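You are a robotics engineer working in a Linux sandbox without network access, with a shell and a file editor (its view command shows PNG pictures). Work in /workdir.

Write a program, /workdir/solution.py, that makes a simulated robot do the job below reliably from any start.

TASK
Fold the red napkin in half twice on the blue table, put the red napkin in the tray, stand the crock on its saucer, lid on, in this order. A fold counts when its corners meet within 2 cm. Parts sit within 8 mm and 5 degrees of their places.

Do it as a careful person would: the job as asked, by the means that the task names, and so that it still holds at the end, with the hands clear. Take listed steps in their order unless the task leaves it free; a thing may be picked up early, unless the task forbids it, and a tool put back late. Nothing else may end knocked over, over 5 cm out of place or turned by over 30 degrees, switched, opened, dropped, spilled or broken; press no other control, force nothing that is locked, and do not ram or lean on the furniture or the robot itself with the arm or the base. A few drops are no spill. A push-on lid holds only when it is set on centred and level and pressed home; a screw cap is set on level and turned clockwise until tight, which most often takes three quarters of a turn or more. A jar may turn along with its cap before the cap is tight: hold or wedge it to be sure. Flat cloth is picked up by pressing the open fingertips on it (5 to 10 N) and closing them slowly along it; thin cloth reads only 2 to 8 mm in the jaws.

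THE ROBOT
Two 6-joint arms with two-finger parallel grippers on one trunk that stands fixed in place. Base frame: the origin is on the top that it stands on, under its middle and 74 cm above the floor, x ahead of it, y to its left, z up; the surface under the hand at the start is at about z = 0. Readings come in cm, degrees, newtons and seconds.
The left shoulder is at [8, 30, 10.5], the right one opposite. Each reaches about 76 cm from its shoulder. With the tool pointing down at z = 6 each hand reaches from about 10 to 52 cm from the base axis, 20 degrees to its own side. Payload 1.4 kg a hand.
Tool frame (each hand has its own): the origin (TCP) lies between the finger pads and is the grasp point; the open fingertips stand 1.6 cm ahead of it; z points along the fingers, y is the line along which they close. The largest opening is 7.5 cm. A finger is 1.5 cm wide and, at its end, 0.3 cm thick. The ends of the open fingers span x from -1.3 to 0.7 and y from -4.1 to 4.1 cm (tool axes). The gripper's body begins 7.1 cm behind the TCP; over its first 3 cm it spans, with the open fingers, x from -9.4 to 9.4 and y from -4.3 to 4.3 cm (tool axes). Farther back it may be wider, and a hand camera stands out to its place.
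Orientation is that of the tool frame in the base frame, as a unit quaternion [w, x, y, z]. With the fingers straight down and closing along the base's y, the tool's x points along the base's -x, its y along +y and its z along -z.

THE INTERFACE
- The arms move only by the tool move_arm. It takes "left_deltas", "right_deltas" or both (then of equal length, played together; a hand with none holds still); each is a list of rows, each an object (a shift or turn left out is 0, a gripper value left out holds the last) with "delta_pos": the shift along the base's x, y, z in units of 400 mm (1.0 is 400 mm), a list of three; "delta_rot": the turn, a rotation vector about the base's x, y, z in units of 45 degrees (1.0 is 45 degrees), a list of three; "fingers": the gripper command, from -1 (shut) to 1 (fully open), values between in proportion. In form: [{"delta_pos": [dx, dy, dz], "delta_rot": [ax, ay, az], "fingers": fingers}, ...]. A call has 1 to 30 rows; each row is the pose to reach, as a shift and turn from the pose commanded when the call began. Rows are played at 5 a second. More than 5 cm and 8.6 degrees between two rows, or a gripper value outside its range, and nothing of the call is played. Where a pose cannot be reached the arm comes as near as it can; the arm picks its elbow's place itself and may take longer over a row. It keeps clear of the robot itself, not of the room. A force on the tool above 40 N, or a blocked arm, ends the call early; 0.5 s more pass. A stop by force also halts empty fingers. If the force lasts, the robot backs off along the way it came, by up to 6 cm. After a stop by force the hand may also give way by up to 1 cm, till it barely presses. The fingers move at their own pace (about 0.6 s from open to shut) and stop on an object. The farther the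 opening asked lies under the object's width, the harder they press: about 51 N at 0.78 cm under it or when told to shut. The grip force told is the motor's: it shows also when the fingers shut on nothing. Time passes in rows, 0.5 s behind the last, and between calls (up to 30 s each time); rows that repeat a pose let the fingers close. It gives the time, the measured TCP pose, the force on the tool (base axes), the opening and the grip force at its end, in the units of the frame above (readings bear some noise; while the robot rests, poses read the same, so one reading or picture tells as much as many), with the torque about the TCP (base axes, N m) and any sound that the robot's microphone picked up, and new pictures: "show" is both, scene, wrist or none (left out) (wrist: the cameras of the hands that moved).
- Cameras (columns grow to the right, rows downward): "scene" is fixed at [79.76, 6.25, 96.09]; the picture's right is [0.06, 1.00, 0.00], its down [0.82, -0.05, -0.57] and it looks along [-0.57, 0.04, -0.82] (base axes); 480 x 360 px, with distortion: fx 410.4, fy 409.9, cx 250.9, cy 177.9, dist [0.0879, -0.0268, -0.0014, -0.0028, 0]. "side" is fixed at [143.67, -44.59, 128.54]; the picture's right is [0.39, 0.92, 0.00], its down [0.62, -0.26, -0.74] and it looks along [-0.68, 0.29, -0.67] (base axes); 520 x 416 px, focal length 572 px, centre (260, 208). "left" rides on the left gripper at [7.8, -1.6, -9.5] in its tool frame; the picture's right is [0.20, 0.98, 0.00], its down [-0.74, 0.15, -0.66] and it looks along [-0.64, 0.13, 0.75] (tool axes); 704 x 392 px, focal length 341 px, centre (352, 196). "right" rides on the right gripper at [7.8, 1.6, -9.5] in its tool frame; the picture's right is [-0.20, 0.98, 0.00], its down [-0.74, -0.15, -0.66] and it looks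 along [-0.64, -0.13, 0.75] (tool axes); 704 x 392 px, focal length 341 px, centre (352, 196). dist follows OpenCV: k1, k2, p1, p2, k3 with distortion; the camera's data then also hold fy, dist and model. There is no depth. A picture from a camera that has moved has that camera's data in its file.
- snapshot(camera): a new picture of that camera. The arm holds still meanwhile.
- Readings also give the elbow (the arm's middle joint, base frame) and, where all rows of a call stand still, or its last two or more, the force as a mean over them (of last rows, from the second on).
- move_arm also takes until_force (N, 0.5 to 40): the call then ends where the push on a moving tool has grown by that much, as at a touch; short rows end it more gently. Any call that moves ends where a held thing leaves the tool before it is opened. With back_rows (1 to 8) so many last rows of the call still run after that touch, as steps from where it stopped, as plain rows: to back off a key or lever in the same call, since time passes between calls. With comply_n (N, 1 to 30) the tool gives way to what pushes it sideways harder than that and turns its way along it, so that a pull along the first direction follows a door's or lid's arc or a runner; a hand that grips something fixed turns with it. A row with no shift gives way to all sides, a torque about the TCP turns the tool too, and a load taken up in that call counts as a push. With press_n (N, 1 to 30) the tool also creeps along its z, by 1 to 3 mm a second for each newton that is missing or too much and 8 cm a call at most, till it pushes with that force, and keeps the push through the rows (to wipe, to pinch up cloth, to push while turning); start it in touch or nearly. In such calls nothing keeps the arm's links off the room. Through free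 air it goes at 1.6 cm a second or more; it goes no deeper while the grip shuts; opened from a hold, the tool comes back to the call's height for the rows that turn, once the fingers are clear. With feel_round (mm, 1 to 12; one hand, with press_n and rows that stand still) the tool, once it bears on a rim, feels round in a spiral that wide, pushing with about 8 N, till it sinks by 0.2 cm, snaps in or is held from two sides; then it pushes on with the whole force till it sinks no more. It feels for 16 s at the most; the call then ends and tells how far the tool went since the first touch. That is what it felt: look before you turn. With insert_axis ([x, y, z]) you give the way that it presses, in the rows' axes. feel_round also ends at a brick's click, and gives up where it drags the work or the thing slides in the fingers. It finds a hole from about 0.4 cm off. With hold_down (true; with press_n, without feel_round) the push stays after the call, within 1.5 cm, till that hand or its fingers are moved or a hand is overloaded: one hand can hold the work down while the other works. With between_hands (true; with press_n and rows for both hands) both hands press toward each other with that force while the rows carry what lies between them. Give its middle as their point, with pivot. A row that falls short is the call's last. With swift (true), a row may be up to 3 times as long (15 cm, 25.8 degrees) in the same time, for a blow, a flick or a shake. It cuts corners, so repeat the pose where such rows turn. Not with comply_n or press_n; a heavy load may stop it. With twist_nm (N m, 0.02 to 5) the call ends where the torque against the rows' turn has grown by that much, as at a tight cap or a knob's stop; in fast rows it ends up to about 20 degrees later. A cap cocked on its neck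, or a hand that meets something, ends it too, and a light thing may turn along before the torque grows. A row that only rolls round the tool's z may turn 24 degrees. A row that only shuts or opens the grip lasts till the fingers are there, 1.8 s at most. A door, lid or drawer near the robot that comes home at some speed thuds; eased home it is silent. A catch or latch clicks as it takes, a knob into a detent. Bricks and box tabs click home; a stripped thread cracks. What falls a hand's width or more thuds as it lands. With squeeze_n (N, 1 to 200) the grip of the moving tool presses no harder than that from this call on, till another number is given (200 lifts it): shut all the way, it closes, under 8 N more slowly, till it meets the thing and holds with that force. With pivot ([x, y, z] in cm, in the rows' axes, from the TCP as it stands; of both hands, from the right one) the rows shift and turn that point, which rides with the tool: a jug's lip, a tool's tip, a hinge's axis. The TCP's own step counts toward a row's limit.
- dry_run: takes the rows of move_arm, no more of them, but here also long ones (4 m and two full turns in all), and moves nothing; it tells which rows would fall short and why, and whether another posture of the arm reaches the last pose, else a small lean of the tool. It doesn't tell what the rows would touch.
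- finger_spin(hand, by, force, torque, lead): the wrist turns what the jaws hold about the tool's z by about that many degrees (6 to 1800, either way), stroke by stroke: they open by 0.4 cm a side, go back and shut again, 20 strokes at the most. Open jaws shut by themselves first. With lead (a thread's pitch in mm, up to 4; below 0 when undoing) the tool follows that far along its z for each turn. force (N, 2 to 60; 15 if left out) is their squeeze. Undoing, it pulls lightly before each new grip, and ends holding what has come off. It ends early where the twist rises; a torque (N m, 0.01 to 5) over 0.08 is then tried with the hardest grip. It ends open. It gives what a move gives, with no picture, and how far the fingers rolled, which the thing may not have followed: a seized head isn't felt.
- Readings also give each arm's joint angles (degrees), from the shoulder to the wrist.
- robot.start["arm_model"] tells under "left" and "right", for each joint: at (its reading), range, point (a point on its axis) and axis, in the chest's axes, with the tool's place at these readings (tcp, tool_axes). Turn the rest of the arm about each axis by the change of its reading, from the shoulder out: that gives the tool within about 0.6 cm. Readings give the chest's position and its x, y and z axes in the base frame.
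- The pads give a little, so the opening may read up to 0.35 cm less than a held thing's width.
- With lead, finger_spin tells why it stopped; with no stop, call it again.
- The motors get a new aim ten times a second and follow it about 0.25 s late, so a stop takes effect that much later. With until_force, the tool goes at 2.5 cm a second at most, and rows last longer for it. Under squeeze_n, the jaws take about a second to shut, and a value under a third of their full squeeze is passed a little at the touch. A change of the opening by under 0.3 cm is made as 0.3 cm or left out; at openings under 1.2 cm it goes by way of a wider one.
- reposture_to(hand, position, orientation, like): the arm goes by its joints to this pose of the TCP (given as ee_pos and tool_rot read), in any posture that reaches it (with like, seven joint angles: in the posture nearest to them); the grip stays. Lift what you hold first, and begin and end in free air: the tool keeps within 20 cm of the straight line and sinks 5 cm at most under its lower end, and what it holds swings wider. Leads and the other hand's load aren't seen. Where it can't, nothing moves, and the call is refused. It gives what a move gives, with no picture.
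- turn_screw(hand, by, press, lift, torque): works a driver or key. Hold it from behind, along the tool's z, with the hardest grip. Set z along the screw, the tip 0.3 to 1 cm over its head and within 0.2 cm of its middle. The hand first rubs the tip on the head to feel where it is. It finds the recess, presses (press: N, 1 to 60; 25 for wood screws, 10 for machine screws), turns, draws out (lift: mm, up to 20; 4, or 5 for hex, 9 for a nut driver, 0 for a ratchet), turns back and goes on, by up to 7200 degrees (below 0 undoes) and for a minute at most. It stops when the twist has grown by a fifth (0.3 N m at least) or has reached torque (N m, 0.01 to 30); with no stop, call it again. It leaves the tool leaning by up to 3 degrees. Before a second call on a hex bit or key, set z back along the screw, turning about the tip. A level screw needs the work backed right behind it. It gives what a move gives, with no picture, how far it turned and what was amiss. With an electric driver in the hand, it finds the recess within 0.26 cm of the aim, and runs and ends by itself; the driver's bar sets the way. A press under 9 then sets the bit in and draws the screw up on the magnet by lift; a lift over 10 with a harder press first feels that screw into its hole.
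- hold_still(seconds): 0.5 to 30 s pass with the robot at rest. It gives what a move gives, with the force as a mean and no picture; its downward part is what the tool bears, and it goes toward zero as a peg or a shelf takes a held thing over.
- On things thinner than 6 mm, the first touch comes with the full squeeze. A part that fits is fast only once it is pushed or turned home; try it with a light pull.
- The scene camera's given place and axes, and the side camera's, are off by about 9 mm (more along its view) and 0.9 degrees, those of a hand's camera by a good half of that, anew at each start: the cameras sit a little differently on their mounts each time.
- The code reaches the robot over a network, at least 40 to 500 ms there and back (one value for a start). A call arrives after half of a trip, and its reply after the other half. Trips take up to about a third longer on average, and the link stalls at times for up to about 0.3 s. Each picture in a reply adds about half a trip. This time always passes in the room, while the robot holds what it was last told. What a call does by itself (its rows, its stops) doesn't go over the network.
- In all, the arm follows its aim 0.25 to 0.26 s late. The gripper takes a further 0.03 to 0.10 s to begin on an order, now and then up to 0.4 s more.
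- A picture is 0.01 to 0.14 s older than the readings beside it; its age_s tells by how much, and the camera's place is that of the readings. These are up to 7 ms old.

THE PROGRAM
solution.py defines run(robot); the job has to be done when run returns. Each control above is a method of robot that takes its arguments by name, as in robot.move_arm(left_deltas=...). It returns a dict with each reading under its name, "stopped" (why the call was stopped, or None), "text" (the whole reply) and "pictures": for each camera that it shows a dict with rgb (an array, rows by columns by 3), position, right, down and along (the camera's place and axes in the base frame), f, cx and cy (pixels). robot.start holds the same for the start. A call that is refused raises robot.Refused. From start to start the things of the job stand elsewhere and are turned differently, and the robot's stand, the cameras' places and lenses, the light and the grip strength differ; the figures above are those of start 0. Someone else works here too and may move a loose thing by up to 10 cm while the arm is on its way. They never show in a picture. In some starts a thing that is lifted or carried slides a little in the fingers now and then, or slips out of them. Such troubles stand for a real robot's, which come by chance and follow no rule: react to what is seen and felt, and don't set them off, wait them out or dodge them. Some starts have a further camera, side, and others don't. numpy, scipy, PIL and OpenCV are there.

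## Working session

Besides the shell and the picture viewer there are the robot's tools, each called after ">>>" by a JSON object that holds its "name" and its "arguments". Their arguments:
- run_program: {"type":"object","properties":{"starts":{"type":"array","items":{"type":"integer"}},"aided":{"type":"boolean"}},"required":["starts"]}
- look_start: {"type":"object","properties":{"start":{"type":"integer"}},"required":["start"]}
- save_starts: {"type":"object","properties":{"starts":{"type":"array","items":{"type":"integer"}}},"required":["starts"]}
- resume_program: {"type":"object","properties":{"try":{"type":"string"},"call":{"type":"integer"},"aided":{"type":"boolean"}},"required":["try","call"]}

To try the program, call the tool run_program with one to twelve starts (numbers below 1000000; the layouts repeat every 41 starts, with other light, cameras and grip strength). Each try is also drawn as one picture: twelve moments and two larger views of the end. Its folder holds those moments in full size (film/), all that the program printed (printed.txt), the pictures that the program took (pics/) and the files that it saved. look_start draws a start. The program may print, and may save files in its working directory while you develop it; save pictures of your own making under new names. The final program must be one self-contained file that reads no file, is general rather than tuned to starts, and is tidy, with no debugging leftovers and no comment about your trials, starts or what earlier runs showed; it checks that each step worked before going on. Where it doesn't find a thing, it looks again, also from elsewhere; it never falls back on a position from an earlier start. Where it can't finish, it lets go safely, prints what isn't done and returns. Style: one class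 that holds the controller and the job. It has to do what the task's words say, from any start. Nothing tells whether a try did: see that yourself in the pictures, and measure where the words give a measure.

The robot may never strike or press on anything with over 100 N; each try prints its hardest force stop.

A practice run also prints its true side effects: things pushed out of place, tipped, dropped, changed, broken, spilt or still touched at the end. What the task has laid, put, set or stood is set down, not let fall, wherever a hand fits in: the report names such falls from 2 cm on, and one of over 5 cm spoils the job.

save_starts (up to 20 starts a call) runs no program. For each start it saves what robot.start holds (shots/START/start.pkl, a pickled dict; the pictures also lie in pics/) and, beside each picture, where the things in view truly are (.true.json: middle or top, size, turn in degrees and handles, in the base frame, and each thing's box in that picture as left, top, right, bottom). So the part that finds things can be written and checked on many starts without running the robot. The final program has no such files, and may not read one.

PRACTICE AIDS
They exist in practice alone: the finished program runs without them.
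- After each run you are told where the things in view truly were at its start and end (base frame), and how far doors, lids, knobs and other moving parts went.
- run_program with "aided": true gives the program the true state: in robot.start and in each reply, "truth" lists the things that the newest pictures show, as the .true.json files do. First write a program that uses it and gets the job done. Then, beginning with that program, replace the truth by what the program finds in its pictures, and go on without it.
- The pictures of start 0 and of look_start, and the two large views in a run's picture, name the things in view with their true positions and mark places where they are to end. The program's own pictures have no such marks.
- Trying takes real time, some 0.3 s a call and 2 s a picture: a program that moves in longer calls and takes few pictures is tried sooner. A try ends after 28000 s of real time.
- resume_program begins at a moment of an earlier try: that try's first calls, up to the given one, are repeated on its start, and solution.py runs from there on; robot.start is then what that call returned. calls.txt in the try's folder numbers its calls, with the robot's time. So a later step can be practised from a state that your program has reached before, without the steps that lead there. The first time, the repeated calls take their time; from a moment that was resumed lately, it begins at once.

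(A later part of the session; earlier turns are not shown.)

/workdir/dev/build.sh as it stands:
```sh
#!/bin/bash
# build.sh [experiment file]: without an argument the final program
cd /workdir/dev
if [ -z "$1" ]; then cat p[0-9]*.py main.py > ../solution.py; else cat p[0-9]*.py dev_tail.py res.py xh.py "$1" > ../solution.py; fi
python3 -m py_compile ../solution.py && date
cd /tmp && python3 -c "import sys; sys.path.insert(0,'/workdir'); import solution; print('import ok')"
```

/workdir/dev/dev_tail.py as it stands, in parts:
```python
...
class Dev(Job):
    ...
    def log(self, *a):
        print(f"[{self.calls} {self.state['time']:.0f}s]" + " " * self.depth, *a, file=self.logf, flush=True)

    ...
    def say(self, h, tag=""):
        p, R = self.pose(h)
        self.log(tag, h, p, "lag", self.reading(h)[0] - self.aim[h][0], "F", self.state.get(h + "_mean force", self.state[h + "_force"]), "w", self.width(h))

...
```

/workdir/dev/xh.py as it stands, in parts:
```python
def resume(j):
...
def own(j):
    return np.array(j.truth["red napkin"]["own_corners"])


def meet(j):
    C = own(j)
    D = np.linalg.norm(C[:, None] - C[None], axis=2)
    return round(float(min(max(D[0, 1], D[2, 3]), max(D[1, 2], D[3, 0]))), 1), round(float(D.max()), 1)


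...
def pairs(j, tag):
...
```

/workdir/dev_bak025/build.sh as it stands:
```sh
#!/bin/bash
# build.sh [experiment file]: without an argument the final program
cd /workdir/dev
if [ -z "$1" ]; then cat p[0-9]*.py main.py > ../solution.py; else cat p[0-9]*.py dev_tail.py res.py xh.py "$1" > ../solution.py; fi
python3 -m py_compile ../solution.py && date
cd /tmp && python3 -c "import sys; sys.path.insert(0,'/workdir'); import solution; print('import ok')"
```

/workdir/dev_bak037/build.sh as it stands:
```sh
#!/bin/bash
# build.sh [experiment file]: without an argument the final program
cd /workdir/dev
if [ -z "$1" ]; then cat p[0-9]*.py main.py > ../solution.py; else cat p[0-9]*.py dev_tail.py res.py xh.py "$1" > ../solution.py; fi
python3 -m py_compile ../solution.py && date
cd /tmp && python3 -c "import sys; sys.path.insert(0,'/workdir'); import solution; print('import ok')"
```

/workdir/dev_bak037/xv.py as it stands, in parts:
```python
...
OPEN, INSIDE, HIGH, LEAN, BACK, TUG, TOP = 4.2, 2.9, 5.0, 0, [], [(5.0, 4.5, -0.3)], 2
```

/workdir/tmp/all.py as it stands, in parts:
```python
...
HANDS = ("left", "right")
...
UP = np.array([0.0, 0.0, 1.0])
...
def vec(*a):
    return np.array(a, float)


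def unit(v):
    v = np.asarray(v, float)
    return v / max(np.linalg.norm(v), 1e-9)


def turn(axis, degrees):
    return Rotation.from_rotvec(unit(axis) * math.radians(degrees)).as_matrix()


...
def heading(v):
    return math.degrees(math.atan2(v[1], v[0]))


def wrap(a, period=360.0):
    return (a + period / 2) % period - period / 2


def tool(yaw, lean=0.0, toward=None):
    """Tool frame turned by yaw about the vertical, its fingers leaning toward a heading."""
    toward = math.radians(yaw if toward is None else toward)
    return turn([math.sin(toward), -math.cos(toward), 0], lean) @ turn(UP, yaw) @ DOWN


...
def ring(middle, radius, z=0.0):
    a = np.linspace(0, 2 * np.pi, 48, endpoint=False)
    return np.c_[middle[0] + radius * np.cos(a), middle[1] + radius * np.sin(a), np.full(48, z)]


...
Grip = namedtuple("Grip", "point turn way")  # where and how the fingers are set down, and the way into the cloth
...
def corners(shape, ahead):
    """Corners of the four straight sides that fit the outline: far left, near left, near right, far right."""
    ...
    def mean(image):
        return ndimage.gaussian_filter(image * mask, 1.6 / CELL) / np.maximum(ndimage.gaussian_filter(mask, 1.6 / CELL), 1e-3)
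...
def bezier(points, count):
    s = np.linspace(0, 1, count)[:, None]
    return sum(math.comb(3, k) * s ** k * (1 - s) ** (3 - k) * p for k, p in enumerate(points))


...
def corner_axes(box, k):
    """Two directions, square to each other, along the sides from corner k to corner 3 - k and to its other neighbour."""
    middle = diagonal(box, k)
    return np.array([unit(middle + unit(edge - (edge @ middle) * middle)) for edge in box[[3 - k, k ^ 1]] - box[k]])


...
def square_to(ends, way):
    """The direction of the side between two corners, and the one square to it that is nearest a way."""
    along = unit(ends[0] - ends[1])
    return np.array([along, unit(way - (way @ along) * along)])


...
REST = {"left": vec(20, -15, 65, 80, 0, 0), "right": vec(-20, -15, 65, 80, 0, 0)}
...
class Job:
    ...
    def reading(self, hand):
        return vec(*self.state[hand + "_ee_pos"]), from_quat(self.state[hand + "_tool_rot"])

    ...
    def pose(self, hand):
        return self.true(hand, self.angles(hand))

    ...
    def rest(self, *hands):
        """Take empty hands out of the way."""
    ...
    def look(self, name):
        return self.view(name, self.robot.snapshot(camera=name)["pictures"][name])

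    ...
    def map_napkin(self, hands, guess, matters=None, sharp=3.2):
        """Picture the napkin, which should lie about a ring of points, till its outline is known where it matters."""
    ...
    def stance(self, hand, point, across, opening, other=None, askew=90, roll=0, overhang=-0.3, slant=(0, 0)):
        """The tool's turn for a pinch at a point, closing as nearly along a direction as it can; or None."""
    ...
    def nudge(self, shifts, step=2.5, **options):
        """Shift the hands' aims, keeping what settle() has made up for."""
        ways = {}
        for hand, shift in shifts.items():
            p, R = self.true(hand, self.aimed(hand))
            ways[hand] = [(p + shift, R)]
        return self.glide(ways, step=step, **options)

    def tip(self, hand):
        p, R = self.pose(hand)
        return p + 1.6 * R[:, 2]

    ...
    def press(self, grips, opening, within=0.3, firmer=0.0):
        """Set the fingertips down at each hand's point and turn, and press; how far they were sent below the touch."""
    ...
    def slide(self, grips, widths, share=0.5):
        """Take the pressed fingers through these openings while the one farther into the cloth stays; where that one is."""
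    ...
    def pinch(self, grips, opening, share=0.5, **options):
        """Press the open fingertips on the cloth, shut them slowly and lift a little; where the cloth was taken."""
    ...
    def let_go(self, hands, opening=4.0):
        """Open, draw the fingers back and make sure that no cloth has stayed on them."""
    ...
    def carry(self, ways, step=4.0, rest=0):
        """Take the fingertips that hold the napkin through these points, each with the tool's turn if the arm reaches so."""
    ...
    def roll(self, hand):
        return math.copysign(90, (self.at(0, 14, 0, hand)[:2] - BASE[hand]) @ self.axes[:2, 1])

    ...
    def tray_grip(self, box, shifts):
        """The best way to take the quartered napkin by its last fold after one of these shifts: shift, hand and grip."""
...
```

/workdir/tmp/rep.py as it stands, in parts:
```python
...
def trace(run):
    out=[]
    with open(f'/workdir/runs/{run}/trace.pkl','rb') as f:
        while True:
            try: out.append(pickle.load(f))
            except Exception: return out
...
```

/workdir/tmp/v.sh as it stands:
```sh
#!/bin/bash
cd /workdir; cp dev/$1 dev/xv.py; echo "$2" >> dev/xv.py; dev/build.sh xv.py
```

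```bash
cd /workdir; grep -l "to_tray" runs/0{0,1}*/log.txt runs/02[0-4]*/log.txt 2>/dev/null | tr '\n' ' '; grep -n -A16 "def spine_grip" dev_bak022/p6_fold.py | cut -c1-170; for r in runs/01[4-9]_* runs/02[0-2]_*; do grep -h -B1 -A9 "> to_tray" $r/log.txt | grep "pinch \| P \|X \|nap " | cut -c1-200 | sed "s|^|${r:5:3}_${r:14} |"; done | head -40
```

```text
runs/014_start1/log.txt runs/014_start19/log.txt runs/014_start5/log.txt runs/014_start6/log.txt runs/016_start0/log.txt runs/016_start216/log.txt runs/016_start259/log.txt runs/016_start329/log.txt runs/016_start43/log.txt runs/016_start85/log.txt runs/017_start492/log.txt runs/017_start577/log.txt runs/017_start657/log.txt runs/017_start708/log.txt runs/017_start888/log.txt runs/017_start931/log.txt runs/018_start206/log.txt runs/018_start345/log.txt runs/018_start372/log.txt runs/018_start439/log.txt runs/018_start494/log.txt runs/018_start540/log.txt runs/021_start540/log.txt 63:    def spine_grip(self, hand, middle, way):
64-        """The grip on the last fold of the quartered napkin, which lies toward a way from its middle; or None."""
65-        return self.edge_grip(hand, middle + SIDE / 4 * way, -way, 6.0, 3, other=REST[OTHER[hand]], askew=0)
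66-
67-    def fold_again(self, box):
68-        """Do the same across the doubled napkin, with one hand; its corners then, the two at the new fold in the middle."""
69-        along, ahead = square_to(np.array([box[0] + box[1], box[2] + box[3]]), box[0] - box[1])
70-        point, taker, options = box.mean(0), self.nearer_hand("tray"), []
71-        for hand in HANDS:
72-            grip = self.middle_grip(hand, point, along, other=REST[OTHER[hand]])
73-            for way in (self.axes[:2, 1], -self.axes[:2, 1]) if grip else ():
74-                for middle in (self.at(u, v, 0, "left")[:2] for u in (-6, 0, 6) for v in (-7, 0, 7)):
75-                    stops = self.landing(middle + (SIDE / 4 - 3) * way, way, grip.turn[:, 0])
76-                    awkward = sum(abs(np.linalg.norm(p - BASE[h]) - 33) for p, h in ((point, hand), (middle + SIDE / 4 * way, taker)))
77-                    options.append((self.strain(hand, stops) / 5 + awkward, len(options), hand, grip, stops, middle, way))
78-        for _, _, hand, grip, stops, middle, way in sorted(options):
79-            if self.spine_grip(taker, middle, way):
016_0 [186 310s]  pinch left [39.9, 9.1] at [39.87  9.48  0.12] op 6.0 y [0.0, 1.0, -0.1] z [-0.0, -0.1, -1.0] w 0.85 corner 3 at 10.4
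016_0 [188 315s]     nap carry {l:[37.7, 48.6, 2.6]} w [0.85] lean [15] [[44.3, 35.3, 0.7], [47.6, 35.2, 0.7], [47.7, 35.6, 0.7], [43.5, 39.2, 1.9]] 0.27 4.4 sides 3.3 5.7 | 0.4 4.2 diag 3.4 5.9
016_0 [188 315s]     nap held [[44.3, 35.3, 0.7], [47.6, 35.2, 0.7], [47.7, 35.6, 0.7], [43.5, 39.2, 1.9]] 0.27 4.4 sides 3.3 5.7 | 0.4 4.2 diag 3.4 5.9
016_0 [196 326s]     nap  [[44.3, 35.3, 0.7], [47.6, 35.2, 0.7], [47.7, 35.6, 0.7], [43.6, 39.1, 1.9]] 0.28 3.0 sides 3.3 5.5 | 0.4 4.0 diag 3.4 5.7
016_0 [196 326s]  X to_tray the napkin did not get into the tray
016_216 [193 310s]  pinch left [33.1, 0.1] at [33.53 -0.45  0.11] op 6.0 y [-0.7, 0.7, -0.1] z [0.1, -0.1, -1.0] w 0.49 corner 2 at 14.6
016_216 [195 315s]     nap carry {l:[32.7, 40.3, 2.7]} w [0.49] lean [30] [[45.3, 28.5, 0.8], [45.1, 28.6, 1.8], [44.6, 30.8, 3.0], [45.3, 28.2, 0.7]] 0.23 4.6 sides 1.0 3.5 | 2.6 0.3 diag 3.3 1.2
016_216 [195 315s]     nap held [[45.3, 28.5, 0.8], [45.1, 28.6, 1.8], [44.6, 30.8, 3.0], [45.3, 28.2, 0.7]] 0.23 4.6 sides 1.0 3.5 | 2.6 0.3 diag 3.3 1.2
016_216 [201 320s]     nap  [[45.3, 28.5, 0.8], [45.2, 28.6, 1.8], [44.7, 30.8, 3.0], [45.3, 28.2, 0.7]] 0.24 3.1 sides 1.0 3.5 | 2.6 0.3 diag 3.2 1.2
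016_259 [235 419s]  pinch left [39.8, 13.5] at [40.01 14.02  0.1 ] op 6.0 y [-0.0, 1.0, -0.1] z [0.0, -0.1, -1.0] w 0.42 corner 2 at 10.7
016_259 [237 424s]     nap carry {l:[38.1, 53.9, 2.9]} w [0.24] lean [14] [[47.3, 41.8, 1.0], [45.2, 42.2, 0.7], [44.4, 45.2, 3.1], [45.9, 41.6, 1.7]] 0.23 6.1 sides 2.2 4.1 | 3.9 1.6 diag 4.9 1.4
016_259 [237 424s]     nap held [[47.3, 41.8, 1.0], [45.2, 42.2, 0.7], [44.4, 45.2, 3.1], [45.9, 41.6, 1.7]] 0.23 6.1 sides 2.2 4.1 | 3.9 1.6 diag 4.9 1.4
016_259 [243 430s]     nap  [[47.3, 41.8, 1.0], [45.2, 42.2, 0.7], [44.5, 45.0, 3.1], [45.9, 41.5, 1.7]] 0.25 4.4 sides 2.2 4.0 | 3.8 1.6 diag 4.7 1.4
016_329 [258 386s]  X to_tray the folded napkin is out of reach
016_329 [263 392s]     nap  [[37.9, -39.3, 2.6], [36.4, -40.0, 2.2], [42.9, -41.0, 0.1], [38.2, -40.1, 0.1]] 0.26 4.5 sides 1.7 4.8 | 6.9 2.6 diag 5.8 2.8
016_329 [270 408s]   pinch right [28.4, -41.6] at [ 28.9  -41.12   0.08] op 4.0 y [0.7, 0.7, 0.0] z [0.0, 0.0, -1.0] w 0.18 corner 1 at 6.4
016_43 [256 408s]  pinch left [28.2, 10.8] at [28.44 10.26  0.09] op 6.0 y [-0.7, 0.7, -0.1] z [0.1, -0.1, -1.0] w 0.33 corner 1 at 16.9
016_43 [258 413s]     nap carry {l:[28.2, 50.1, 2.7]} w [0.33] lean [15] [[41.7, 40.4, 0.7], [39.1, 37.4, 0.7], [41.6, 39.8, 1.1], [38.3, 36.5, 1.8]] 0.26 5.1 sides 4.0 4.7 | 3.5 5.3 diag 0.7 1.6
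016_43 [258 413s]     nap held [[41.7, 40.4, 0.7], [39.1, 37.4, 0.7], [41.6, 39.8, 1.1], [38.3, 36.5, 1.8]] 0.26 5.1 sides 4.0 4.7 | 3.5 5.3 diag 0.7 1.6
016_43 [266 425s]     nap  [[41.7, 40.4, 0.7], [39.1, 37.4, 0.7], [41.7, 39.9, 1.0], [38.3, 36.5, 1.7]] 0.28 3.2 sides 4.0 4.9 | 3.6 5.3 diag 0.6 1.6
016_85 [219 401s]  pinch left [27.7, 8.8] at [27.94  8.53 -0.02] op 6.0 y [-0.6, 0.8, -0.1] z [0.0, -0.1, -1.0] w 0.19 corner 3 at 14.4
016_85 [221 406s]     nap carry {l:[27.7, 45.0, 2.7]} w [0.19] lean [14] [[35.2, 29.3, 0.7], [39.0, 30.5, 1.5], [35.0, 28.3, 4.0], [35.4, 32.4, 2.0]] 0.28 4.0 sides 4.1 4.6 | 5.2 3.4 diag 3.5 4.1
016_85 [221 406s]     nap held [[35.2, 29.3, 0.7], [39.0, 30.5, 1.5], [35.0, 28.3, 4.0], [35.4, 32.4, 2.0]] 0.28 4.0 sides 4.1 4.6 | 5.2 3.4 diag 3.5 4.1
016_85 [229 419s]     nap  [[35.2, 29.3, 0.7], [39.0, 30.5, 1.5], [35.0, 28.3, 4.1], [35.4, 32.4, 2.0]] 0.29 4.1 sides 4.1 4.6 | 5.3 3.4 diag 3.5 4.1
016_85 [229 419s]  X to_tray the napkin did not get into the tray
017_492 [231 356s]  pinch left [39.6, 8.8] at [40.24  8.52  0.07] op 6.0 y [-0.8, 0.5, -0.1] z [0.1, -0.0, -1.0] w 0.19 corner 2 at 16.4
017_492 [232 361s]     nap held [[44.3, 34.9, 1.0], [44.0, 34.7, 0.7], [43.0, 36.4, 1.6], [44.4, 35.2, 1.7]] 0.25 4.0 sides 0.5 1.8 | 2.2 0.8 diag 2.1 1.2
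017_492 [238 367s]     nap  [[44.3, 34.9, 1.0], [44.0, 34.7, 0.7], [43.1, 36.4, 1.6], [44.4, 35.2, 1.7]] 0.25 3.7 sides 0.5 1.8 | 2.1 0.8 diag 2.0 1.2
017_577 [217 327s]  pinch left [32.2, 8.1] at [32.44  7.75 -0.05] op 6.0 y [-0.6, 0.8, -0.1] z [0.0, -0.1, -1.0] w 0.46 corner 2 at 18.1
017_577 [220 338s]     nap held [[39.8, 40.7, 0.7], [41.1, 42.3, 0.7], [43.3, 42.7, 0.9], [44.8, 43.5, 0.7]] 0.21 4.0 sides 2.1 1.7 | 2.2 5.7 diag 4.0 3.9
017_577 [226 343s]     nap  [[39.7, 40.7, 0.7], [41.1, 42.3, 0.7], [43.3, 42.6, 0.7], [44.8, 43.5, 0.7]] 0.22 4.0 sides 2.1 1.7 | 2.2 5.8 diag 4.1 3.9
017_657 [229 355s]  pinch right [39.4, -24.5] at [ 39.82 -24.82   0.22] op 6.0 y [-0.8, 0.7, -0.1] z [0.1, -0.0, -1.0] w 0.18 corner 3 at 17.0
017_657 [230 360s]     nap held [[45.9, -2.5, 1.7], [46.0, -1.1, 1.2], [47.5, -2.4, 0.7], [46.4, -1.9, 0.8]] 0.25 4.4 sides 1.5 1.2 | 2.0 1.2 diag 1.9 1.0
017_657 [240 373s]     nap  [[45.9, -2.5, 1.7], [46.0, -1.2, 1.2], [47.5, -2.4, 0.7], [46.4, -1.9, 0.8]] 0.26 3.1 sides 1.4 1.2 | 2.0 1.2 diag 1.9 0.9
017_708 [308 562s]  pinch left [38.3, 1.4] at [38.76  1.04  0.18] op 6.0 y [0.8, -0.6, 0.1] z [0.1, -0.0, -1.0] w 0.19 corner 3 at 13.7
017_708 [310 570s]     nap held [[41.2, 22.3, 2.5], [41.9, 22.8, 2.2], [39.8, 25.9, 0.7], [41.7, 28.1, 0.7]] 0.16 4.4 sides 0.9 2.9 | 4.0 6.1 diag 4.3 5.5
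017_708 [318 581s]     nap  [[41.2, 22.2, 2.6], [41.9, 22.6, 2.3], [39.9, 25.8, 0.7], [41.7, 28.0, 0.7]] 0.16 4.3 sides 0.9 2.8 | 4.1 6.1 diag 4.3 5.6
017_708 [318 581s]  X to_tray the napkin did not get into the tray
017_888 [356 536s]  pinch left [34.7, 9.4] at [35.36  8.93  0.03] op 6.0 y [-0.8, 0.6, -0.1] z [0.1, -0.0, -1.0] w 0.19 corner 3 at 16.9
017_888 [357 541s]     nap held [[40.0, 31.3, 1.5], [40.7, 31.2, 1.0], [40.9, 31.2, 0.9], [40.4, 33.4, 2.0]] 0.24 4.1 sides 0.9 2.5 | 0.2 2.2 diag 1.1 2.4grep: runs/020_start540/log.txt: No such file or directory
```

```bash
cd /workdir; cat > dev/x23.py <<'EOF'


def experiment(j):
    try:
        trial(j)
    finally:
        print("".join(l[:150].rstrip() + "\n" for l in open("log.txt") if " P " in l or "] shut" in l or "!" in l and "joint 6" not in l or "variant" in l))


def trial(j):
    resume(j)
    j.look("scene")
    C = own(j)
    shape = j.map_napkin(HANDS, ring(j.places["napkin"], 10, 1.0), sharp=4.0)
    box = corners(shape, j.axes[:, 0])
    box = np.roll(box, -np.linalg.norm(box - C[:, :2].mean(0), axis=1).argmin(), 0)
    if (box[3] - box[0])[1] < (box[1] - box[0])[1]:
        box = box[[0, 3, 2, 1]]
    axes = corner_axes(box, 0)

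    def note(tag, *cams):
        for c in cams or ("scene",):
            j.look(c)
        pairs(j, tag)
    pairs(j, "before")
    hand, tray = "left", j.places["tray"]
    j.rest("right")
    j.log("variant", UV, WAY, OPEN, HIGH, FIRM)
    point, way = box[0] + vec(*UV) @ axes, unit(vec(*WAY) @ axes)
    grip = Grip(point, j.stance(hand, point, way, OPEN, REST["right"], askew=10), way)
    j.pinch({hand: grip}, OPEN, share=0, within=0.2, firmer=FIRM)
    j.say(hand, "shut")
    note("pinched", hand, "scene")
    R = j.pose(hand)[1]
    end = tray[:2] + point - box.mean(0)
    j.carry({hand: [(vec(*point, HIGH), R)]}, step=2.0)
    note("lifted", hand, "scene")
    j.carry({hand: [(vec(*end, HIGH), R)]}, step=3.0)
    note("above", hand, "scene")
    j.carry({hand: [(vec(*end, 3.0), R)]}, step=1.0)
    note("low", hand, "scene")
    j.nudge({hand: (0.6 - 0.9 - j.tip(hand)[2]) * UP}, step=0.8)
    j.say(hand, "shut down")
    note("down", hand)
    j.slide({hand: grip}, np.linspace(1.3, OPEN, 6), 0)
    note("opened", hand)
    j.nudge({hand: 8 * UP})
    shape = j.map_napkin([hand], ring(tray, 10, 1.6), sharp=4.0)
    pairs(j, "tray")


EOF
tmp/v.sh x23.py 'UV, WAY, OPEN, HIGH, FIRM = (7.5, 6.0), (1, 0), 7.5, 10.0, 0.0'
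```

```text
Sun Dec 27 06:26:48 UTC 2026
import ok
```

>>> {"name": "resume_program", "arguments": {"try": "026_start1804", "call": 206, "aided": true}}

```text
start 1804: the program ran to its end; ended at 322 s after 38 calls; force stops 0; side effects: none; picture: runs/040_start1804/film.png
truly, at the start (base frame, cm): red napkin middle [37.9, 9.1, 2.0], its own corners [[44.2, 6.7, 0.1], [40.2, 15.4, 0.1], [29.0, 13.9, 0.2], [40.5, 4.3, 2.8]], 18% lying open; blue table top [19.5, 10.0, 0.0], turned 90.0 degrees; tray tray top [38.0, 45.0, 0.6], turned 90.0 degrees; saucer middle [38.6, -16.1, 0.8], turned 8.0 degrees; soup crock middle [27.6, -35.5, 3.3], turned 54.0 degrees; crock lid middle [14.9, -9.9, 2.0], turned -35.0 degrees; tray middle [38.0, 45.0, 1.1], turned 90.0 degrees
truly, at the end (base frame, cm): red napkin middle [39.2, 39.7, 1.8], its own corners [[44.8, 38.3, 0.8], [44.7, 28.5, 0.1], [47.5, 39.5, 0.8], [46.6, 37.9, 0.7]], 24% lying open; blue table top [19.5, 10.0, 0.0], turned 90.0 degrees; tray tray top [38.0, 45.0, 0.6], turned 90.0 degrees; saucer middle [38.6, -16.1, 0.8], turned 8.0 degrees; soup crock middle [27.6, -35.5, 3.3], turned 54.0 degrees; crock lid middle [14.9, -9.9, 2.0], turned -35.0 degrees; tray middle [38.0, 45.0, 1.1], turned 90.0 degrees
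[8 287s] P before (2.0, 2.5) [0.  0.  0.8] [1.6 1.  0.1] [1.8 1.6 0.2] [1.5 1.1 0.2] top 2.2
[10 291s] variant (7.5, 6.0) (1, 0) 7.5 10.0 0.0
[17 301s] shut left [36.68  2.71  3.27] lag [-0.15  0.12 -0.4 ] F [-0.5, 1.0, -2.9] w 0.29
[19 301s] P pinched (2.5, 3.5) [0.  0.  1.3] [ 1.9 -1.1  0.1] [0.9 2.2 0.3] [1.1 1.4 0.2] top 4.5
[22 302s] P lifted (6.3, 8.6) [0.  0.  2.9] [ 2.9 -4.8  0.1] [1.7 1.  6.3] [1.1 1.4 4.9] top 11.9
[25 306s] P above (14.0, 17.3) 0-1 [ 0.3 13.2] z 4.9 0.1 at [44.3 28.9] 3-2 [-0.3  0. ] z 6.2 7.8 at [46.3 44.3] top 13.2
[28 309s] P low (11.1, 14.5) 0-1 [-0.1 11.1] z 1.1 0.1 at [44.3 28.9] 3-2 [-0.6 -0.9] z 1.1 2.2 at [46.6 43.1] top 6.9
[29 311s] shut down left [40.81 44.72  2.35] lag [0.49 0.14 1.8 ] F [3.4, 0.6, 9.2] w 0.29
[30 311s] P down (11.2, 13.8) 0-1 [-0.5 11.2] z 0.9 0.3 at [44.5 29. ] 3-2 [-0.6 -1.3] z 0.7 1.1 at [47.  42.5] top 5.4
[32 314s] P opened (9.7, 11.6) [0.  0.  0.8] [-0.1 -9.7  0.1] [2.8 1.5 1.1] [2.  0.  0.7] top 5.6
[38 322s] P tray (9.8, 11.4) [0.  0.  0.8] [-0.1 -9.8  0.1] [2.7 1.2 0.8] [ 1.8 -0.4  0.7] top 5.6
```

```bash
cd /workdir; cat tmp/g6.py | cut -c1-220; timeout 200 python3 tmp/g6.py 026 2>&1 | cut -c1-170 | head -60
```

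```text
exec(open('/workdir/tmp/rep.py').read())
np.set_printoptions(precision=1,suppress=True,linewidth=200,floatmode='fixed',sign=' ')
rows=[]
for d in sorted(glob.glob(f'/workdir/runs/026_*')):
    run=d.split('/')[-1]; T=trace(run); E=[t for t in T if t[0]=='ev']
    for n,(_,call,tag,e) in enumerate(E):
        if tag=='flat' and E[n+1][2]=='pinched' and E[n+2][2]=='held':
            box=e['box']; C=e['C']; idx=[int(np.linalg.norm(C[:,:2]-b,axis=1).argmin()) for b in box]; p,h,r=E[n+1][3],E[n+2][3],E[n+3][3]
            st=[t for t in T if t[0]=='move' and t[1]<=E[n+2][1]][-1][3]
            a=unit(h['C'][idx[0],:2]-h['C'][idx[3],:2]); M=np.array([a,(a[1],-a[0])])
            for hand,t,b,s in(('left',1,0,1),('right',2,3,-1)):
                f=lambda x:np.r_[M@x[:2]*(s,1),x[2]]; g=p['grips'][hand]
                rows.append((f(r['C'][idx[t]]-r['C'][idx[b]])[1],f"{run[9:]} {hand[0]} own{idx[t]} z0 {C[idx[t],2]} w {p['w'][hand]:.2f} {st[hand+'_width']:.2f} grip-c {f(np.r_[g[0],0]-C[idx[t]])[:2]} y {f(g[1][:,1])[:2]
for r in sorted(rows): print(r[1])
1831 r own2 z0 1.0 w 0.16 0.16 grip-c [-0.2  0.5] y [ 0.5 -0.9] pinched c-tip [-0.1 -0.2  1.7] held c-tip [ 0.4  0.6  1.7] tip-base [  2.2 -11.4   1.2] rel [  3.8 -10.2  
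1819 r own3 z0 0.2 w 0.16 0.16 grip-c [-0.8  0.6] y [ 0.7 -0.8] pinched c-tip [-0.2 -0.2 -0.3] held c-tip [-0.3  0.3 -0.2] tip-base [-2.2 -3.8  2.2] rel [-1.7 -2.4  0.9]
1806 l own3 z0 0.1 w 0.19 0.19 grip-c [-0.6  0.6] y [ 0.7 -0.7] pinched c-tip [-0.1  0.3 -0.2] held c-tip [ 0.1  0.1  0.3] tip-base [-1.5 -3.8  1.7] rel [-0.8 -2.1  1.1]
1817 r own3 z0 0.3 w 0.16 0.12 grip-c [-0.6  1.1] y [ 0.7 -0.7] pinched c-tip [-0.5 -0.3 -0.1] held c-tip [-0.3  0.3  0.0] tip-base [-0.7 -3.2  2.3] rel [-0.9 -1.9  0.9]
1804 r own0 z0 0.1 w 0.18 0.16 grip-c [-0.9  0.9] y [ 0.7 -0.7] pinched c-tip [-0.0  0.1 -0.3] held c-tip [-0.0 -0.1 -0.1] tip-base [-1.7 -3.3  1.9] rel [-0.8 -1.8  1.5]
1809 l own3 z0 0.2 w 0.17 0.17 grip-c [-0.8  0.4] y [-0.3  0.9] pinched c-tip [-0.3  0.1  0.2] held c-tip [-0.1  0.2  0.4] tip-base [-1.5 -3.5  2.1] rel [-0.8 -1.5  1.1]
1804 l own3 z0 0.7 w 0.16 0.16 grip-c [-0.5  0.6] y [-0.7  0.7] pinched c-tip [-0.1 -0.0  0.1] held c-tip [ 0.1  0.0  0.5] tip-base [-1.1 -2.8  2.1] rel [-1.1 -1.1  0.8]
1817 l own2 z0 0.1 w 0.12 0.12 grip-c [-0.8  0.9] y [-0.7  0.7] pinched c-tip [ 0.2  0.3 -0.2] held c-tip [ 0.1 -0.1 -0.1] tip-base [-0.8 -3.1  1.2] rel [ 0.4 -1.0  0.1]
1806 r own2 z0 0.1 w 0.18 0.18 grip-c [-0.5  1.3] y [ 0.7 -0.7] pinched c-tip [-0.5 -0.5 -0.2] held c-tip [-0.8  0.7 -0.3] tip-base [-1.9 -3.5  2.0] rel [-1.7 -0.9  1.5]
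1815 r own3 z0 1.7 w 0.14 0.14 grip-c [-0.0  0.1] y [ 0.7 -0.7] pinched c-tip [-0.1 -0.4  1.9] held c-tip [ 0.6  0.0  1.9] tip-base [-1.6 -3.0  1.6] rel [-0.6 -0.5  0.6]
1819 l own2 z0 1.3 w 0.18 0.16 grip-c [-0.7  0.2] y [-0.6  0.8] pinched c-tip [ 1.1  1.0  2.0] held c-tip [ 1.8  0.0  1.6] tip-base [-1.2 -3.6  1.6] rel [ 0.5 -0.4 -0.1]
1807 l own1 z0 0.9 w 0.17 0.17 grip-c [-0.4  0.5] y [-0.7  0.7] pinched c-tip [-0.6 -0.4  1.3] held c-tip [-0.1  1.1  1.5] tip-base [-1.7 -3.2  2.1] rel [-0.7 -0.4  0.1]
1813 r own3 z0 1.5 w 0.16 0.16 grip-c [ 0.7 -0.5] y [ 0.7 -0.7] pinched c-tip [-0.7 -0.9  1.8] held c-tip [ 0.1  0.8  1.5] tip-base [-2.1 -2.5  1.2] rel [-0.9 -0.2  0.1]
1834 r own2 z0 0.1 w 0.17 0.17 grip-c [-0.4  1.1] y [ 0.7 -0.7] pinched c-tip [-0.4 -0.1 -0.2] held c-tip [-0.3  0.4  0.1] tip-base [-1.1 -2.4  1.6] rel [-0.0 -0.2  1.2]
1831 l own1 z0 1.4 w 0.16 0.16 grip-c [-0.4  0.3] y [ 0.9 -0.5] pinched c-tip [ 0.2  0.1  1.9] held c-tip [ 0.5  0.8  1.8] tip-base [-5.9 -3.8  2.3] rel [-5.5 -0.1  0.1]
1815 l own2 z0 0.8 w 0.16 0.14 grip-c [-0.6  0.8] y [-0.7  0.7] pinched c-tip [-0.2 -0.4  1.8] held c-tip [ 0.6  0.3  1.9] tip-base [-1.0 -2.9  1.3] rel [ 0.5 -0.1  0.4]
1809 r own0 z0 0.8 w 0.17 0.17 grip-c [-0.8  0.6] y [ 0.7 -0.7] pinched c-tip [-0.3 -0.3  1.6] held c-tip [ 0.6  0.3  1.7] tip-base [-0.8 -2.3  0.3] rel [ 0.2  0.0  0.3]
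1813 l own2 z0 0.5 w 0.16 0.12 grip-c [-0.6  1.0] y [-0.8  0.6] pinched c-tip [-0.2 -0.1  0.8] held c-tip [ 0.3  0.2  1.1] tip-base [-0.8 -2.7  0.8] rel [-0.0  0.1  0.1]
1807 r own2 z0 0.5 w 0.17 0.17 grip-c [-0.5  0.4] y [ 0.7 -0.7] pinched c-tip [-0.4 -0.4  2.1] held c-tip [ 0.0  0.8  2.1] tip-base [-1.6 -3.1  1.6] rel [-0.6  0.2  0.8]
1834 l own1 z0 1.1 w 0.17 0.17 grip-c [-0.4  0.5] y [-0.7  0.7] pinched c-tip [ 0.1  0.2  1.8] held c-tip [ 0.6  0.1  1.9] tip-base [-1.2 -3.0  2.1] rel [-0.0  0.8  0.0]
```

```bash
cd /workdir; cat > tmp/g8.py <<'EOF'
exec(open('/workdir/tmp/rep.py').read())
np.set_printoptions(precision=1,suppress=True,linewidth=200,floatmode='fixed',sign=' ')
exec(open('/workdir/tmp/dsl.py').read().split('\n',1)[1]) if 0 else None
for d in sorted(glob.glob(f'/workdir/runs/026_*')):
    run=d.split('/')[-1]; T=trace(run); E=[t for t in T if t[0]=='ev']; ids=None
    for n,(_,call,tag,e) in enumerate(E):
        if tag=='flat': sq=[int(np.linalg.norm(e['C'][:,:2]-b,axis=1).argmin()) for b in e['box']]; stage=0; var=e['variant']
        if tag=='pinched' and len(e['spots'])==1 and stage==1:
            sp=list(e['spots'].values())[0][:2]; left=np.linalg.norm(e['C'][sq[0],:2]-sp)<np.linalg.norm(e['C'][sq[3],:2]-sp)
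            ids=[sq[3],sq[2],sq[1],sq[0]] if left else [sq[0],sq[1],sq[2],sq[3]]; stage=2
        if tag=='guess': stage=1
        if tag=='fold2' and n+3<len(E) and E[n+1][2]=='pinched' and E[n+2][2]=='held':
            p,h,r=E[n+1][3],E[n+2][3],E[n+3][3]; box=e['box']; (hand,g),=p['grips'].items()
            print(run[9:],var[:2],'w',p['w'][hand],'edge->inner finger',round(float((p['spots'][hand][:2]-box[2:].mean(0))@g[2]),1))
            u=g[2]; v=square_to(np.array([u,0*u]),box[0]-box[1])[1]; hs=u[0]*v[1]-u[1]*v[0]
            def show(tag,C,o,u):
                v=hs*vec(-u[1],u[0]); L=(C[ids,:2]-o[:2])@np.array([u,v]).T; print(f'   {tag:8} u',L[:,0],'v',L[:,1],'z',C[ids,2],'| rel A u',L[1:,0]-L[0,0],'v',L[1:,1]-L[0,1])
            show('before',e['C'],box[2:].mean(0),u); show('pinched',p['C'],box[2:].mean(0),u)
            c=h['C'][ids[:2],:2].mean(0)-h['tips'][hand][:2]; u2=turn(UP,-np.sign(hs)*math.degrees(math.asin(min(1,7.6/np.linalg.norm(c)))))[:2,:2]@unit(c)
            show('held',h['C'],h['tips'][hand],u2)
EOF
timeout 200 python3 tmp/g8.py
```

```text
1804 ('edge', 5.0) w 0.18 edge->inner finger 3.7
   before   u [ 15.6  16.2  15.5  15.1] v [ 7.7  5.9  7.6  8.0] z [ 0.1  0.8  0.2  0.2] | rel A u [ 0.6 -0.1 -0.5] v [-1.8 -0.1  0.3]
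   pinched  u [ 17.2  17.8  16.9  15.2] v [ 7.7  6.0  7.6  8.5] z [ 0.1  0.8  0.2  0.1] | rel A u [ 0.6 -0.2 -2.0] v [-1.7 -0.1  0.8]
   held     u [ 14.4  14.9  14.0  10.4] v [ 8.6  6.6  7.6  9.5] z [ 0.7  1.6  0.8  0.7] | rel A u [ 0.5 -0.3 -3.9] v [-2.0 -0.9  0.9]
1806 ('edge', 5.0) w 0.18 edge->inner finger 3.0
   before   u [ 15.7  14.8  16.3  15.0] v [ 7.3  7.3  6.8  7.6] z [ 0.1  0.5  0.1  0.5] | rel A u [-0.9  0.6 -0.7] v [ 0.1 -0.4  0.3]
   pinched  u [ 16.3  15.4  16.8  15.5] v [ 6.5  6.6  6.0  7.1] z [ 0.1  0.5  0.1  0.5] | rel A u [-0.9  0.6 -0.8] v [ 0.1 -0.5  0.5]
   held     u [ 14.3  12.8  14.0  10.8] v [ 7.7  7.5  6.9  8.7] z [ 0.7  1.1  0.8  0.7] | rel A u [-1.5 -0.2 -3.4] v [-0.3 -0.9  1.0]
1807 ('edge', 5.0) w 0.28 edge->inner finger 3.7
   before   u [ 14.4  13.8  16.0  15.5] v [ 7.4  7.7  7.8  7.4] z [ 0.2  0.2  0.9  1.0] | rel A u [-0.6  1.6  1.1] v [ 0.2  0.4 -0.0]
   pinched  u [ 15.5  14.9  16.6  15.5] v [ 7.8  8.0  8.3  8.0] z [ 0.2  0.2  1.1  1.0] | rel A u [-0.6  1.1  0.0] v [ 0.1  0.5  0.2]
   held     u [ 13.3  12.9  13.1  12.1] v [ 7.5  7.7  7.4  7.3] z [ 1.1  1.0  2.2  1.8] | rel A u [-0.4 -0.2 -1.2] v [ 0.1 -0.2 -0.3]
1809 ('edge', 5.0) w 0.17 edge->inner finger 3.8
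   before   u [ 15.2  15.6  15.6  14.8] v [ 7.6  7.2  7.2  8.1] z [ 0.4  0.4  0.5  1.1] | rel A u [ 0.4  0.4 -0.4] v [-0.3 -0.3  0.6]
   pinched  u [ 17.5  17.9  17.9  16.1] v [ 6.1  5.9  5.7  6.8] z [ 0.7  0.7  0.8  0.9] | rel A u [ 0.4  0.4 -1.4] v [-0.2 -0.4  0.7]
   held     u [ 13.6  14.2  14.1  10.3] v [ 7.8  7.4  7.1  9.1] z [ 2.2  2.5  2.6  1.1] | rel A u [ 0.6  0.5 -3.3] v [-0.5 -0.7  1.2]
1813 ('edge', 5.0) w 0.24 edge->inner finger 3.8
   before   u [ 15.5  14.4  17.1  15.9] v [ 6.9  7.1  7.3  7.0] z [ 0.1  0.2  0.4  0.4] | rel A u [-1.0  1.7  0.4] v [ 0.3  0.4  0.2]
   pinched  u [ 16.5  15.3  17.6  15.8] v [ 6.7  7.0  7.0  7.1] z [ 0.1  0.2  0.6  0.5] | rel A u [-1.2  1.1 -0.7] v [ 0.4  0.3  0.4]
   held     u [ 13.0  11.1  12.0  10.2] v [ 7.6  7.6  8.9  9.0] z [ 0.7  0.7  1.2  1.0] | rel A u [-1.9 -1.0 -2.8] v [ 0.1  1.3  1.4]
1815 ('edge', 5.0) w 0.94 edge->inner finger 3.6
   before   u [ 15.7  15.0  16.0  15.2] v [ 6.5  6.1  8.1  8.5] z [ 0.1  0.2  0.4  0.2] | rel A u [-0.7  0.3 -0.5] v [-0.4  1.6  2.0]
   pinched  u [ 17.0  16.3  17.3  16.3] v [ 6.1  5.7  7.6  7.9] z [ 0.1  0.2  0.5  0.1] | rel A u [-0.7  0.3 -0.7] v [-0.4  1.5  1.8]
   held     u [ 13.7  13.0  12.6  11.0] v [ 7.8  7.4  9.2  9.9] z [ 0.7  1.1  1.9  0.7] | rel A u [-0.7 -1.2 -2.8] v [-0.5  1.4  2.1]
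1817 ('edge', 5.0) w 0.24 edge->inner finger 3.7
   before   u [ 15.8  15.7  16.0  14.7] v [ 7.0  5.9  6.9  7.1] z [ 0.1  0.5  0.5  0.9] | rel A u [-0.1  0.2 -1.1] v [-1.1 -0.1  0.1]
   pinched  u [ 17.4  17.3  17.4  15.9] v [ 6.6  5.5  6.4  6.7] z [ 0.1  0.5  0.6  0.9] | rel A u [-0.0  0.0 -1.5] v [-1.1 -0.2  0.0]
   held     u [ 14.1  13.2  12.9  10.8] v [ 8.1  7.1  8.1  8.5] z [ 0.7  1.3  1.1  1.3] | rel A u [-0.9 -1.2 -3.3] v [-1.1 -0.1  0.3]
1826 ('edge', 5.0) w 0.15 edge->inner finger 2.0
   before   u [ 15.3  16.0  15.8  15.6] v [ 7.4  5.6  7.1  7.6] z [ 0.8  0.6  1.2  0.9] | rel A u [ 0.7  0.5  0.3] v [-1.8 -0.3  0.2]
   pinched  u [ 15.8  16.4  16.1  13.9] v [ 5.3  3.5  5.1  7.3] z [ 0.8  0.8  1.3  0.3] | rel A u [ 0.6  0.3 -1.9] v [-1.8 -0.2  2.0]
   held     u [ 15.1  15.9  15.4   9.2] v [  8.4   6.8   8.0  11.6] z [ 1.5  1.6  2.3  0.7] | rel A u [ 0.7  0.3 -6.0] v [-1.6 -0.4  3.2]
1834 ('edge', 5.0) w 0.17 edge->inner finger 0.1
   before   u [ 14.8  15.3  15.7  15.0] v [ 8.0  8.0  7.7  7.2] z [ 0.4  0.6  1.3  0.7] | rel A u [ 0.5  0.8  0.1] v [ 0.0 -0.3 -0.8]
   pinched  u [ 13.0  13.5  13.6  11.7] v [ 6.5  6.6  6.2  6.3] z [ 0.5  0.8  1.6  0.6] | rel A u [ 0.5  0.6 -1.3] v [ 0.1 -0.3 -0.2]
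   held     u [ 15.2  15.3  15.0  11.4] v [ 7.5  7.7  7.2  8.0] z [ 1.1  1.9  2.7  1.0] | rel A u [ 0.1 -0.2 -3.7] v [ 0.1 -0.3  0.5]
```

```bash
cd /workdir; grep -n "TRAY" dev/p2_vision.py | head -5; cat > dev/x24.py <<'EOF'


def experiment(j):
    try:
        trial(j)
    finally:
        print("".join(l[:150].rstrip() + "\n" for l in open("log.txt") if " P " in l or "] shut" in l or "!" in l and "joint 6" not in l or "variant" in l))


def trial(j):
    resume(j)
    j.look("scene")
    C = own(j)
    shape = j.map_napkin(HANDS, ring(j.places["napkin"], 10, 1.0), sharp=4.0)
    box = corners(shape, j.axes[:, 0])
    box = np.roll(box, -np.linalg.norm(box - C[:, :2].mean(0), axis=1).argmin(), 0)
    if (box[3] - box[0])[1] < (box[1] - box[0])[1]:
        box = box[[0, 3, 2, 1]]

    def note(tag, *cams):
        for c in cams or ("scene",):
            j.look(c)
        C = own(j)
        j.log("P", tag, meet(j), *[np.round(c, 1) for c in C[[1, 0, 3, 2]]])
    note("before")
    hand = "left"
    _, hand, grip = j.tray_grip(box, [(np.zeros(2), 0)])
    j.rest("right")
    j.pinch({hand: grip}, 5.0, within=0.2)
    tray, spot, inner = j.places["tray"], j.tip(hand)[:2], grip.way
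    way = max((turn(UP, tray[2] + 90 * k)[:2, 0] for k in range(4)), key=lambda w: w @ (unit(tray[:2] - spot) - 0.5 * inner))
    end, yaw, spin = tray[:2] + END * way, heading(j.pose(hand)[1][:, 1]) - 90, wrap(heading(way) - heading(-inner))
    far = np.linalg.norm(end - spot)
    curve = bezier([spot, spot - far / 4 * inner, end - far / 2.5 * way, end], 9)[1:]
    heights = np.minimum(5.0, 2.6 + np.linalg.norm(curve - end, axis=1) / 3)
    j.carry({hand: [(vec(*curve[k], heights[k]), tool(yaw + spin * min(1, (k + 1) / 6))) for k in range(8)]}, step=2.0)
    j.log("P tip", j.tip(hand))
    j.let_go([hand], 3.0)
    j.map_napkin([hand], ring(tray, 10, 1.6), sharp=4.0)
    note("tray")
    side = square_to(np.array([way, 0 * way]), turn(UP, spin)[:2, :2] @ (box[1] - box[0]))[1]
    for u, v, opening, firmer, steps in SHOVES:
        point = own(j)[2, :2] + u * way + (v + opening / 2) * side
        R = j.stance(hand, point, side, max(opening, 1), REST["right"], askew=10)
        depth = j.press({hand: Grip(point, R, side)}, opening, within=0.2, firmer=firmer)[hand]
        for s in steps:
            j.nudge({hand: vec(*(-s * way), 0)}, step=0.8)
            note(f"shoved {(point - j.tip(hand)[:2]) @ way:.1f} F {j.state[hand + '_force'][2]:.0f}", hand)
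        j.nudge({hand: -vec(*(j.aim[hand][0] - j.reading(hand)[0])[:2], 0)})
        j.nudge({hand: 8 * UP})
        j.map_napkin([hand], ring(tray, 10, 1.6), sharp=4.0)
        note("lifted")


EOF
tmp/v.sh x24.py 'END, SHOVES = 7.0, [(3.0, 2.0, 6.0, -0.3, (3, 1.5, 1.5, 1.5, 1))]'
```

```text
91:TRAY = (12.5, 2.0)  # mean half side and height of its rim
108:    rim = rim * (TRAY[0] + vec(1, -1) * place[3])
109:    return np.c_[rim, np.full(64, TRAY[1])] @ turn(UP, place[2]).T + vec(place[0], place[1], 0)
166:        inside = np.abs(grid @ turn(UP, angle)[:2, :2]).max(2) < TRAY[0]
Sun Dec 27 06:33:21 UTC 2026
import ok
```

>>> {"name": "resume_program", "arguments": {"try": "026_start1804", "call": 206, "aided": true}}

```text
start 1804: the program ran to its end; ended at 336 s after 50 calls; force stops 0; side effects: none; picture: runs/041_start1804/film.png
truly, at the start (base frame, cm): red napkin middle [37.9, 9.1, 2.0], its own corners [[44.2, 6.7, 0.1], [40.2, 15.4, 0.1], [29.0, 13.9, 0.2], [40.5, 4.3, 2.8]], 18% lying open; blue table top [19.5, 10.0, 0.0], turned 90.0 degrees; tray tray top [38.0, 45.0, 0.6], turned 90.0 degrees; saucer middle [38.6, -16.1, 0.8], turned 8.0 degrees; soup crock middle [27.6, -35.5, 3.3], turned 54.0 degrees; crock lid middle [14.9, -9.9, 2.0], turned -35.0 degrees; tray middle [38.0, 45.0, 1.1], turned 90.0 degrees
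truly, at the end (base frame, cm): red napkin middle [36.9, 40.2, 1.0], its own corners [[41.7, 33.6, 2.3], [43.0, 33.6, 0.7], [45.5, 34.1, 0.7], [42.3, 33.6, 1.2]], 26% lying open; blue table top [19.5, 10.0, 0.0], turned 90.0 degrees; tray tray top [38.0, 45.0, 0.6], turned 90.0 degrees; saucer middle [38.6, -16.1, 0.8], turned 8.0 degrees; soup crock middle [27.6, -35.5, 3.3], turned 54.0 degrees; crock lid middle [14.9, -9.9, 2.0], turned -35.0 degrees; tray middle [38.0, 45.0, 1.1], turned 90.0 degrees
[9 287s] P before (2.0, 2.5) [44.  -2.8  0.1] [42.4 -3.8  0.8] [43.9 -2.7  0.2] [44.2 -2.2  0.2]
[18 305s] P tip [37.72 51.78  2.77]
[25 311s] P tray (3.8, 5.3) [42.5 36.1  0.7] [40.6 36.1  1.5] [42.2 36.5  0.8] [44.7 39.4  0.7]
[32 321s] P shoved 2.0 F 8 (3.8, 5.4) [42.8 34.3  0.7] [40.9 34.2  1.5] [42.5 34.7  0.8] [45.  37.6  0.7]
[34 322s] P shoved 3.7 F 7 (3.3, 4.8) [43.1 33.6  0.7] [41.3 33.6  2.1] [42.1 33.6  0.8] [45.2 36.1  0.7]
[36 324s] P shoved 4.9 F 9 (2.7, 4.5) [43.1 33.6  0.6] [41.5 33.6  2.4] [42.  33.6  1.1] [45.4 35.1  0.7]
[38 325s] P shoved 6.3 F 8 (2.5, 4.1) [43.  33.6  0.6] [41.7 33.6  2.3] [42.2 33.6  1.3] [45.5 34.   0.7]
[40 326s] P shoved 6.9 F 9 (2.5, 4.2) [43.1 33.6  0.6] [41.7 33.6  2.3] [42.3 33.6  1.2] [45.5 34.2  0.7]
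[50 336s] P lifted (2.5, 4.2) [43.  33.6  0.7] [41.7 33.6  2.3] [42.3 33.6  1.2] [45.5 34.1  0.7]
```

```bash
cd /workdir; cat > tmp/lp.py <<'EOF'
# lp.py RUN CAM n1,n2,... (indices from the end if negative) : raw pictures
import cv2,numpy as np,glob,sys
f=sorted(glob.glob(f'/workdir/runs/{sys.argv[1]}*/pics/*_{sys.argv[2]}.png')); print([x.split('/')[-1][:3] for x in f])
ims=[cv2.imread(f[int(i)]) for i in sys.argv[3].split(',')]; ims+=[ims[0]*0]*(len(ims)%2)
cv2.imwrite('/workdir/tmp/m.png',np.vstack([np.hstack(ims[i:i+2]) for i in range(0,len(ims),2)]))
EOF
rm -f tmp/m.png; python3 tmp/lp.py 041 left -9,-8,-3,-2
```

```text
['244', '265', '274', '276', '278', '280', '282', '287', '290', '292']
```

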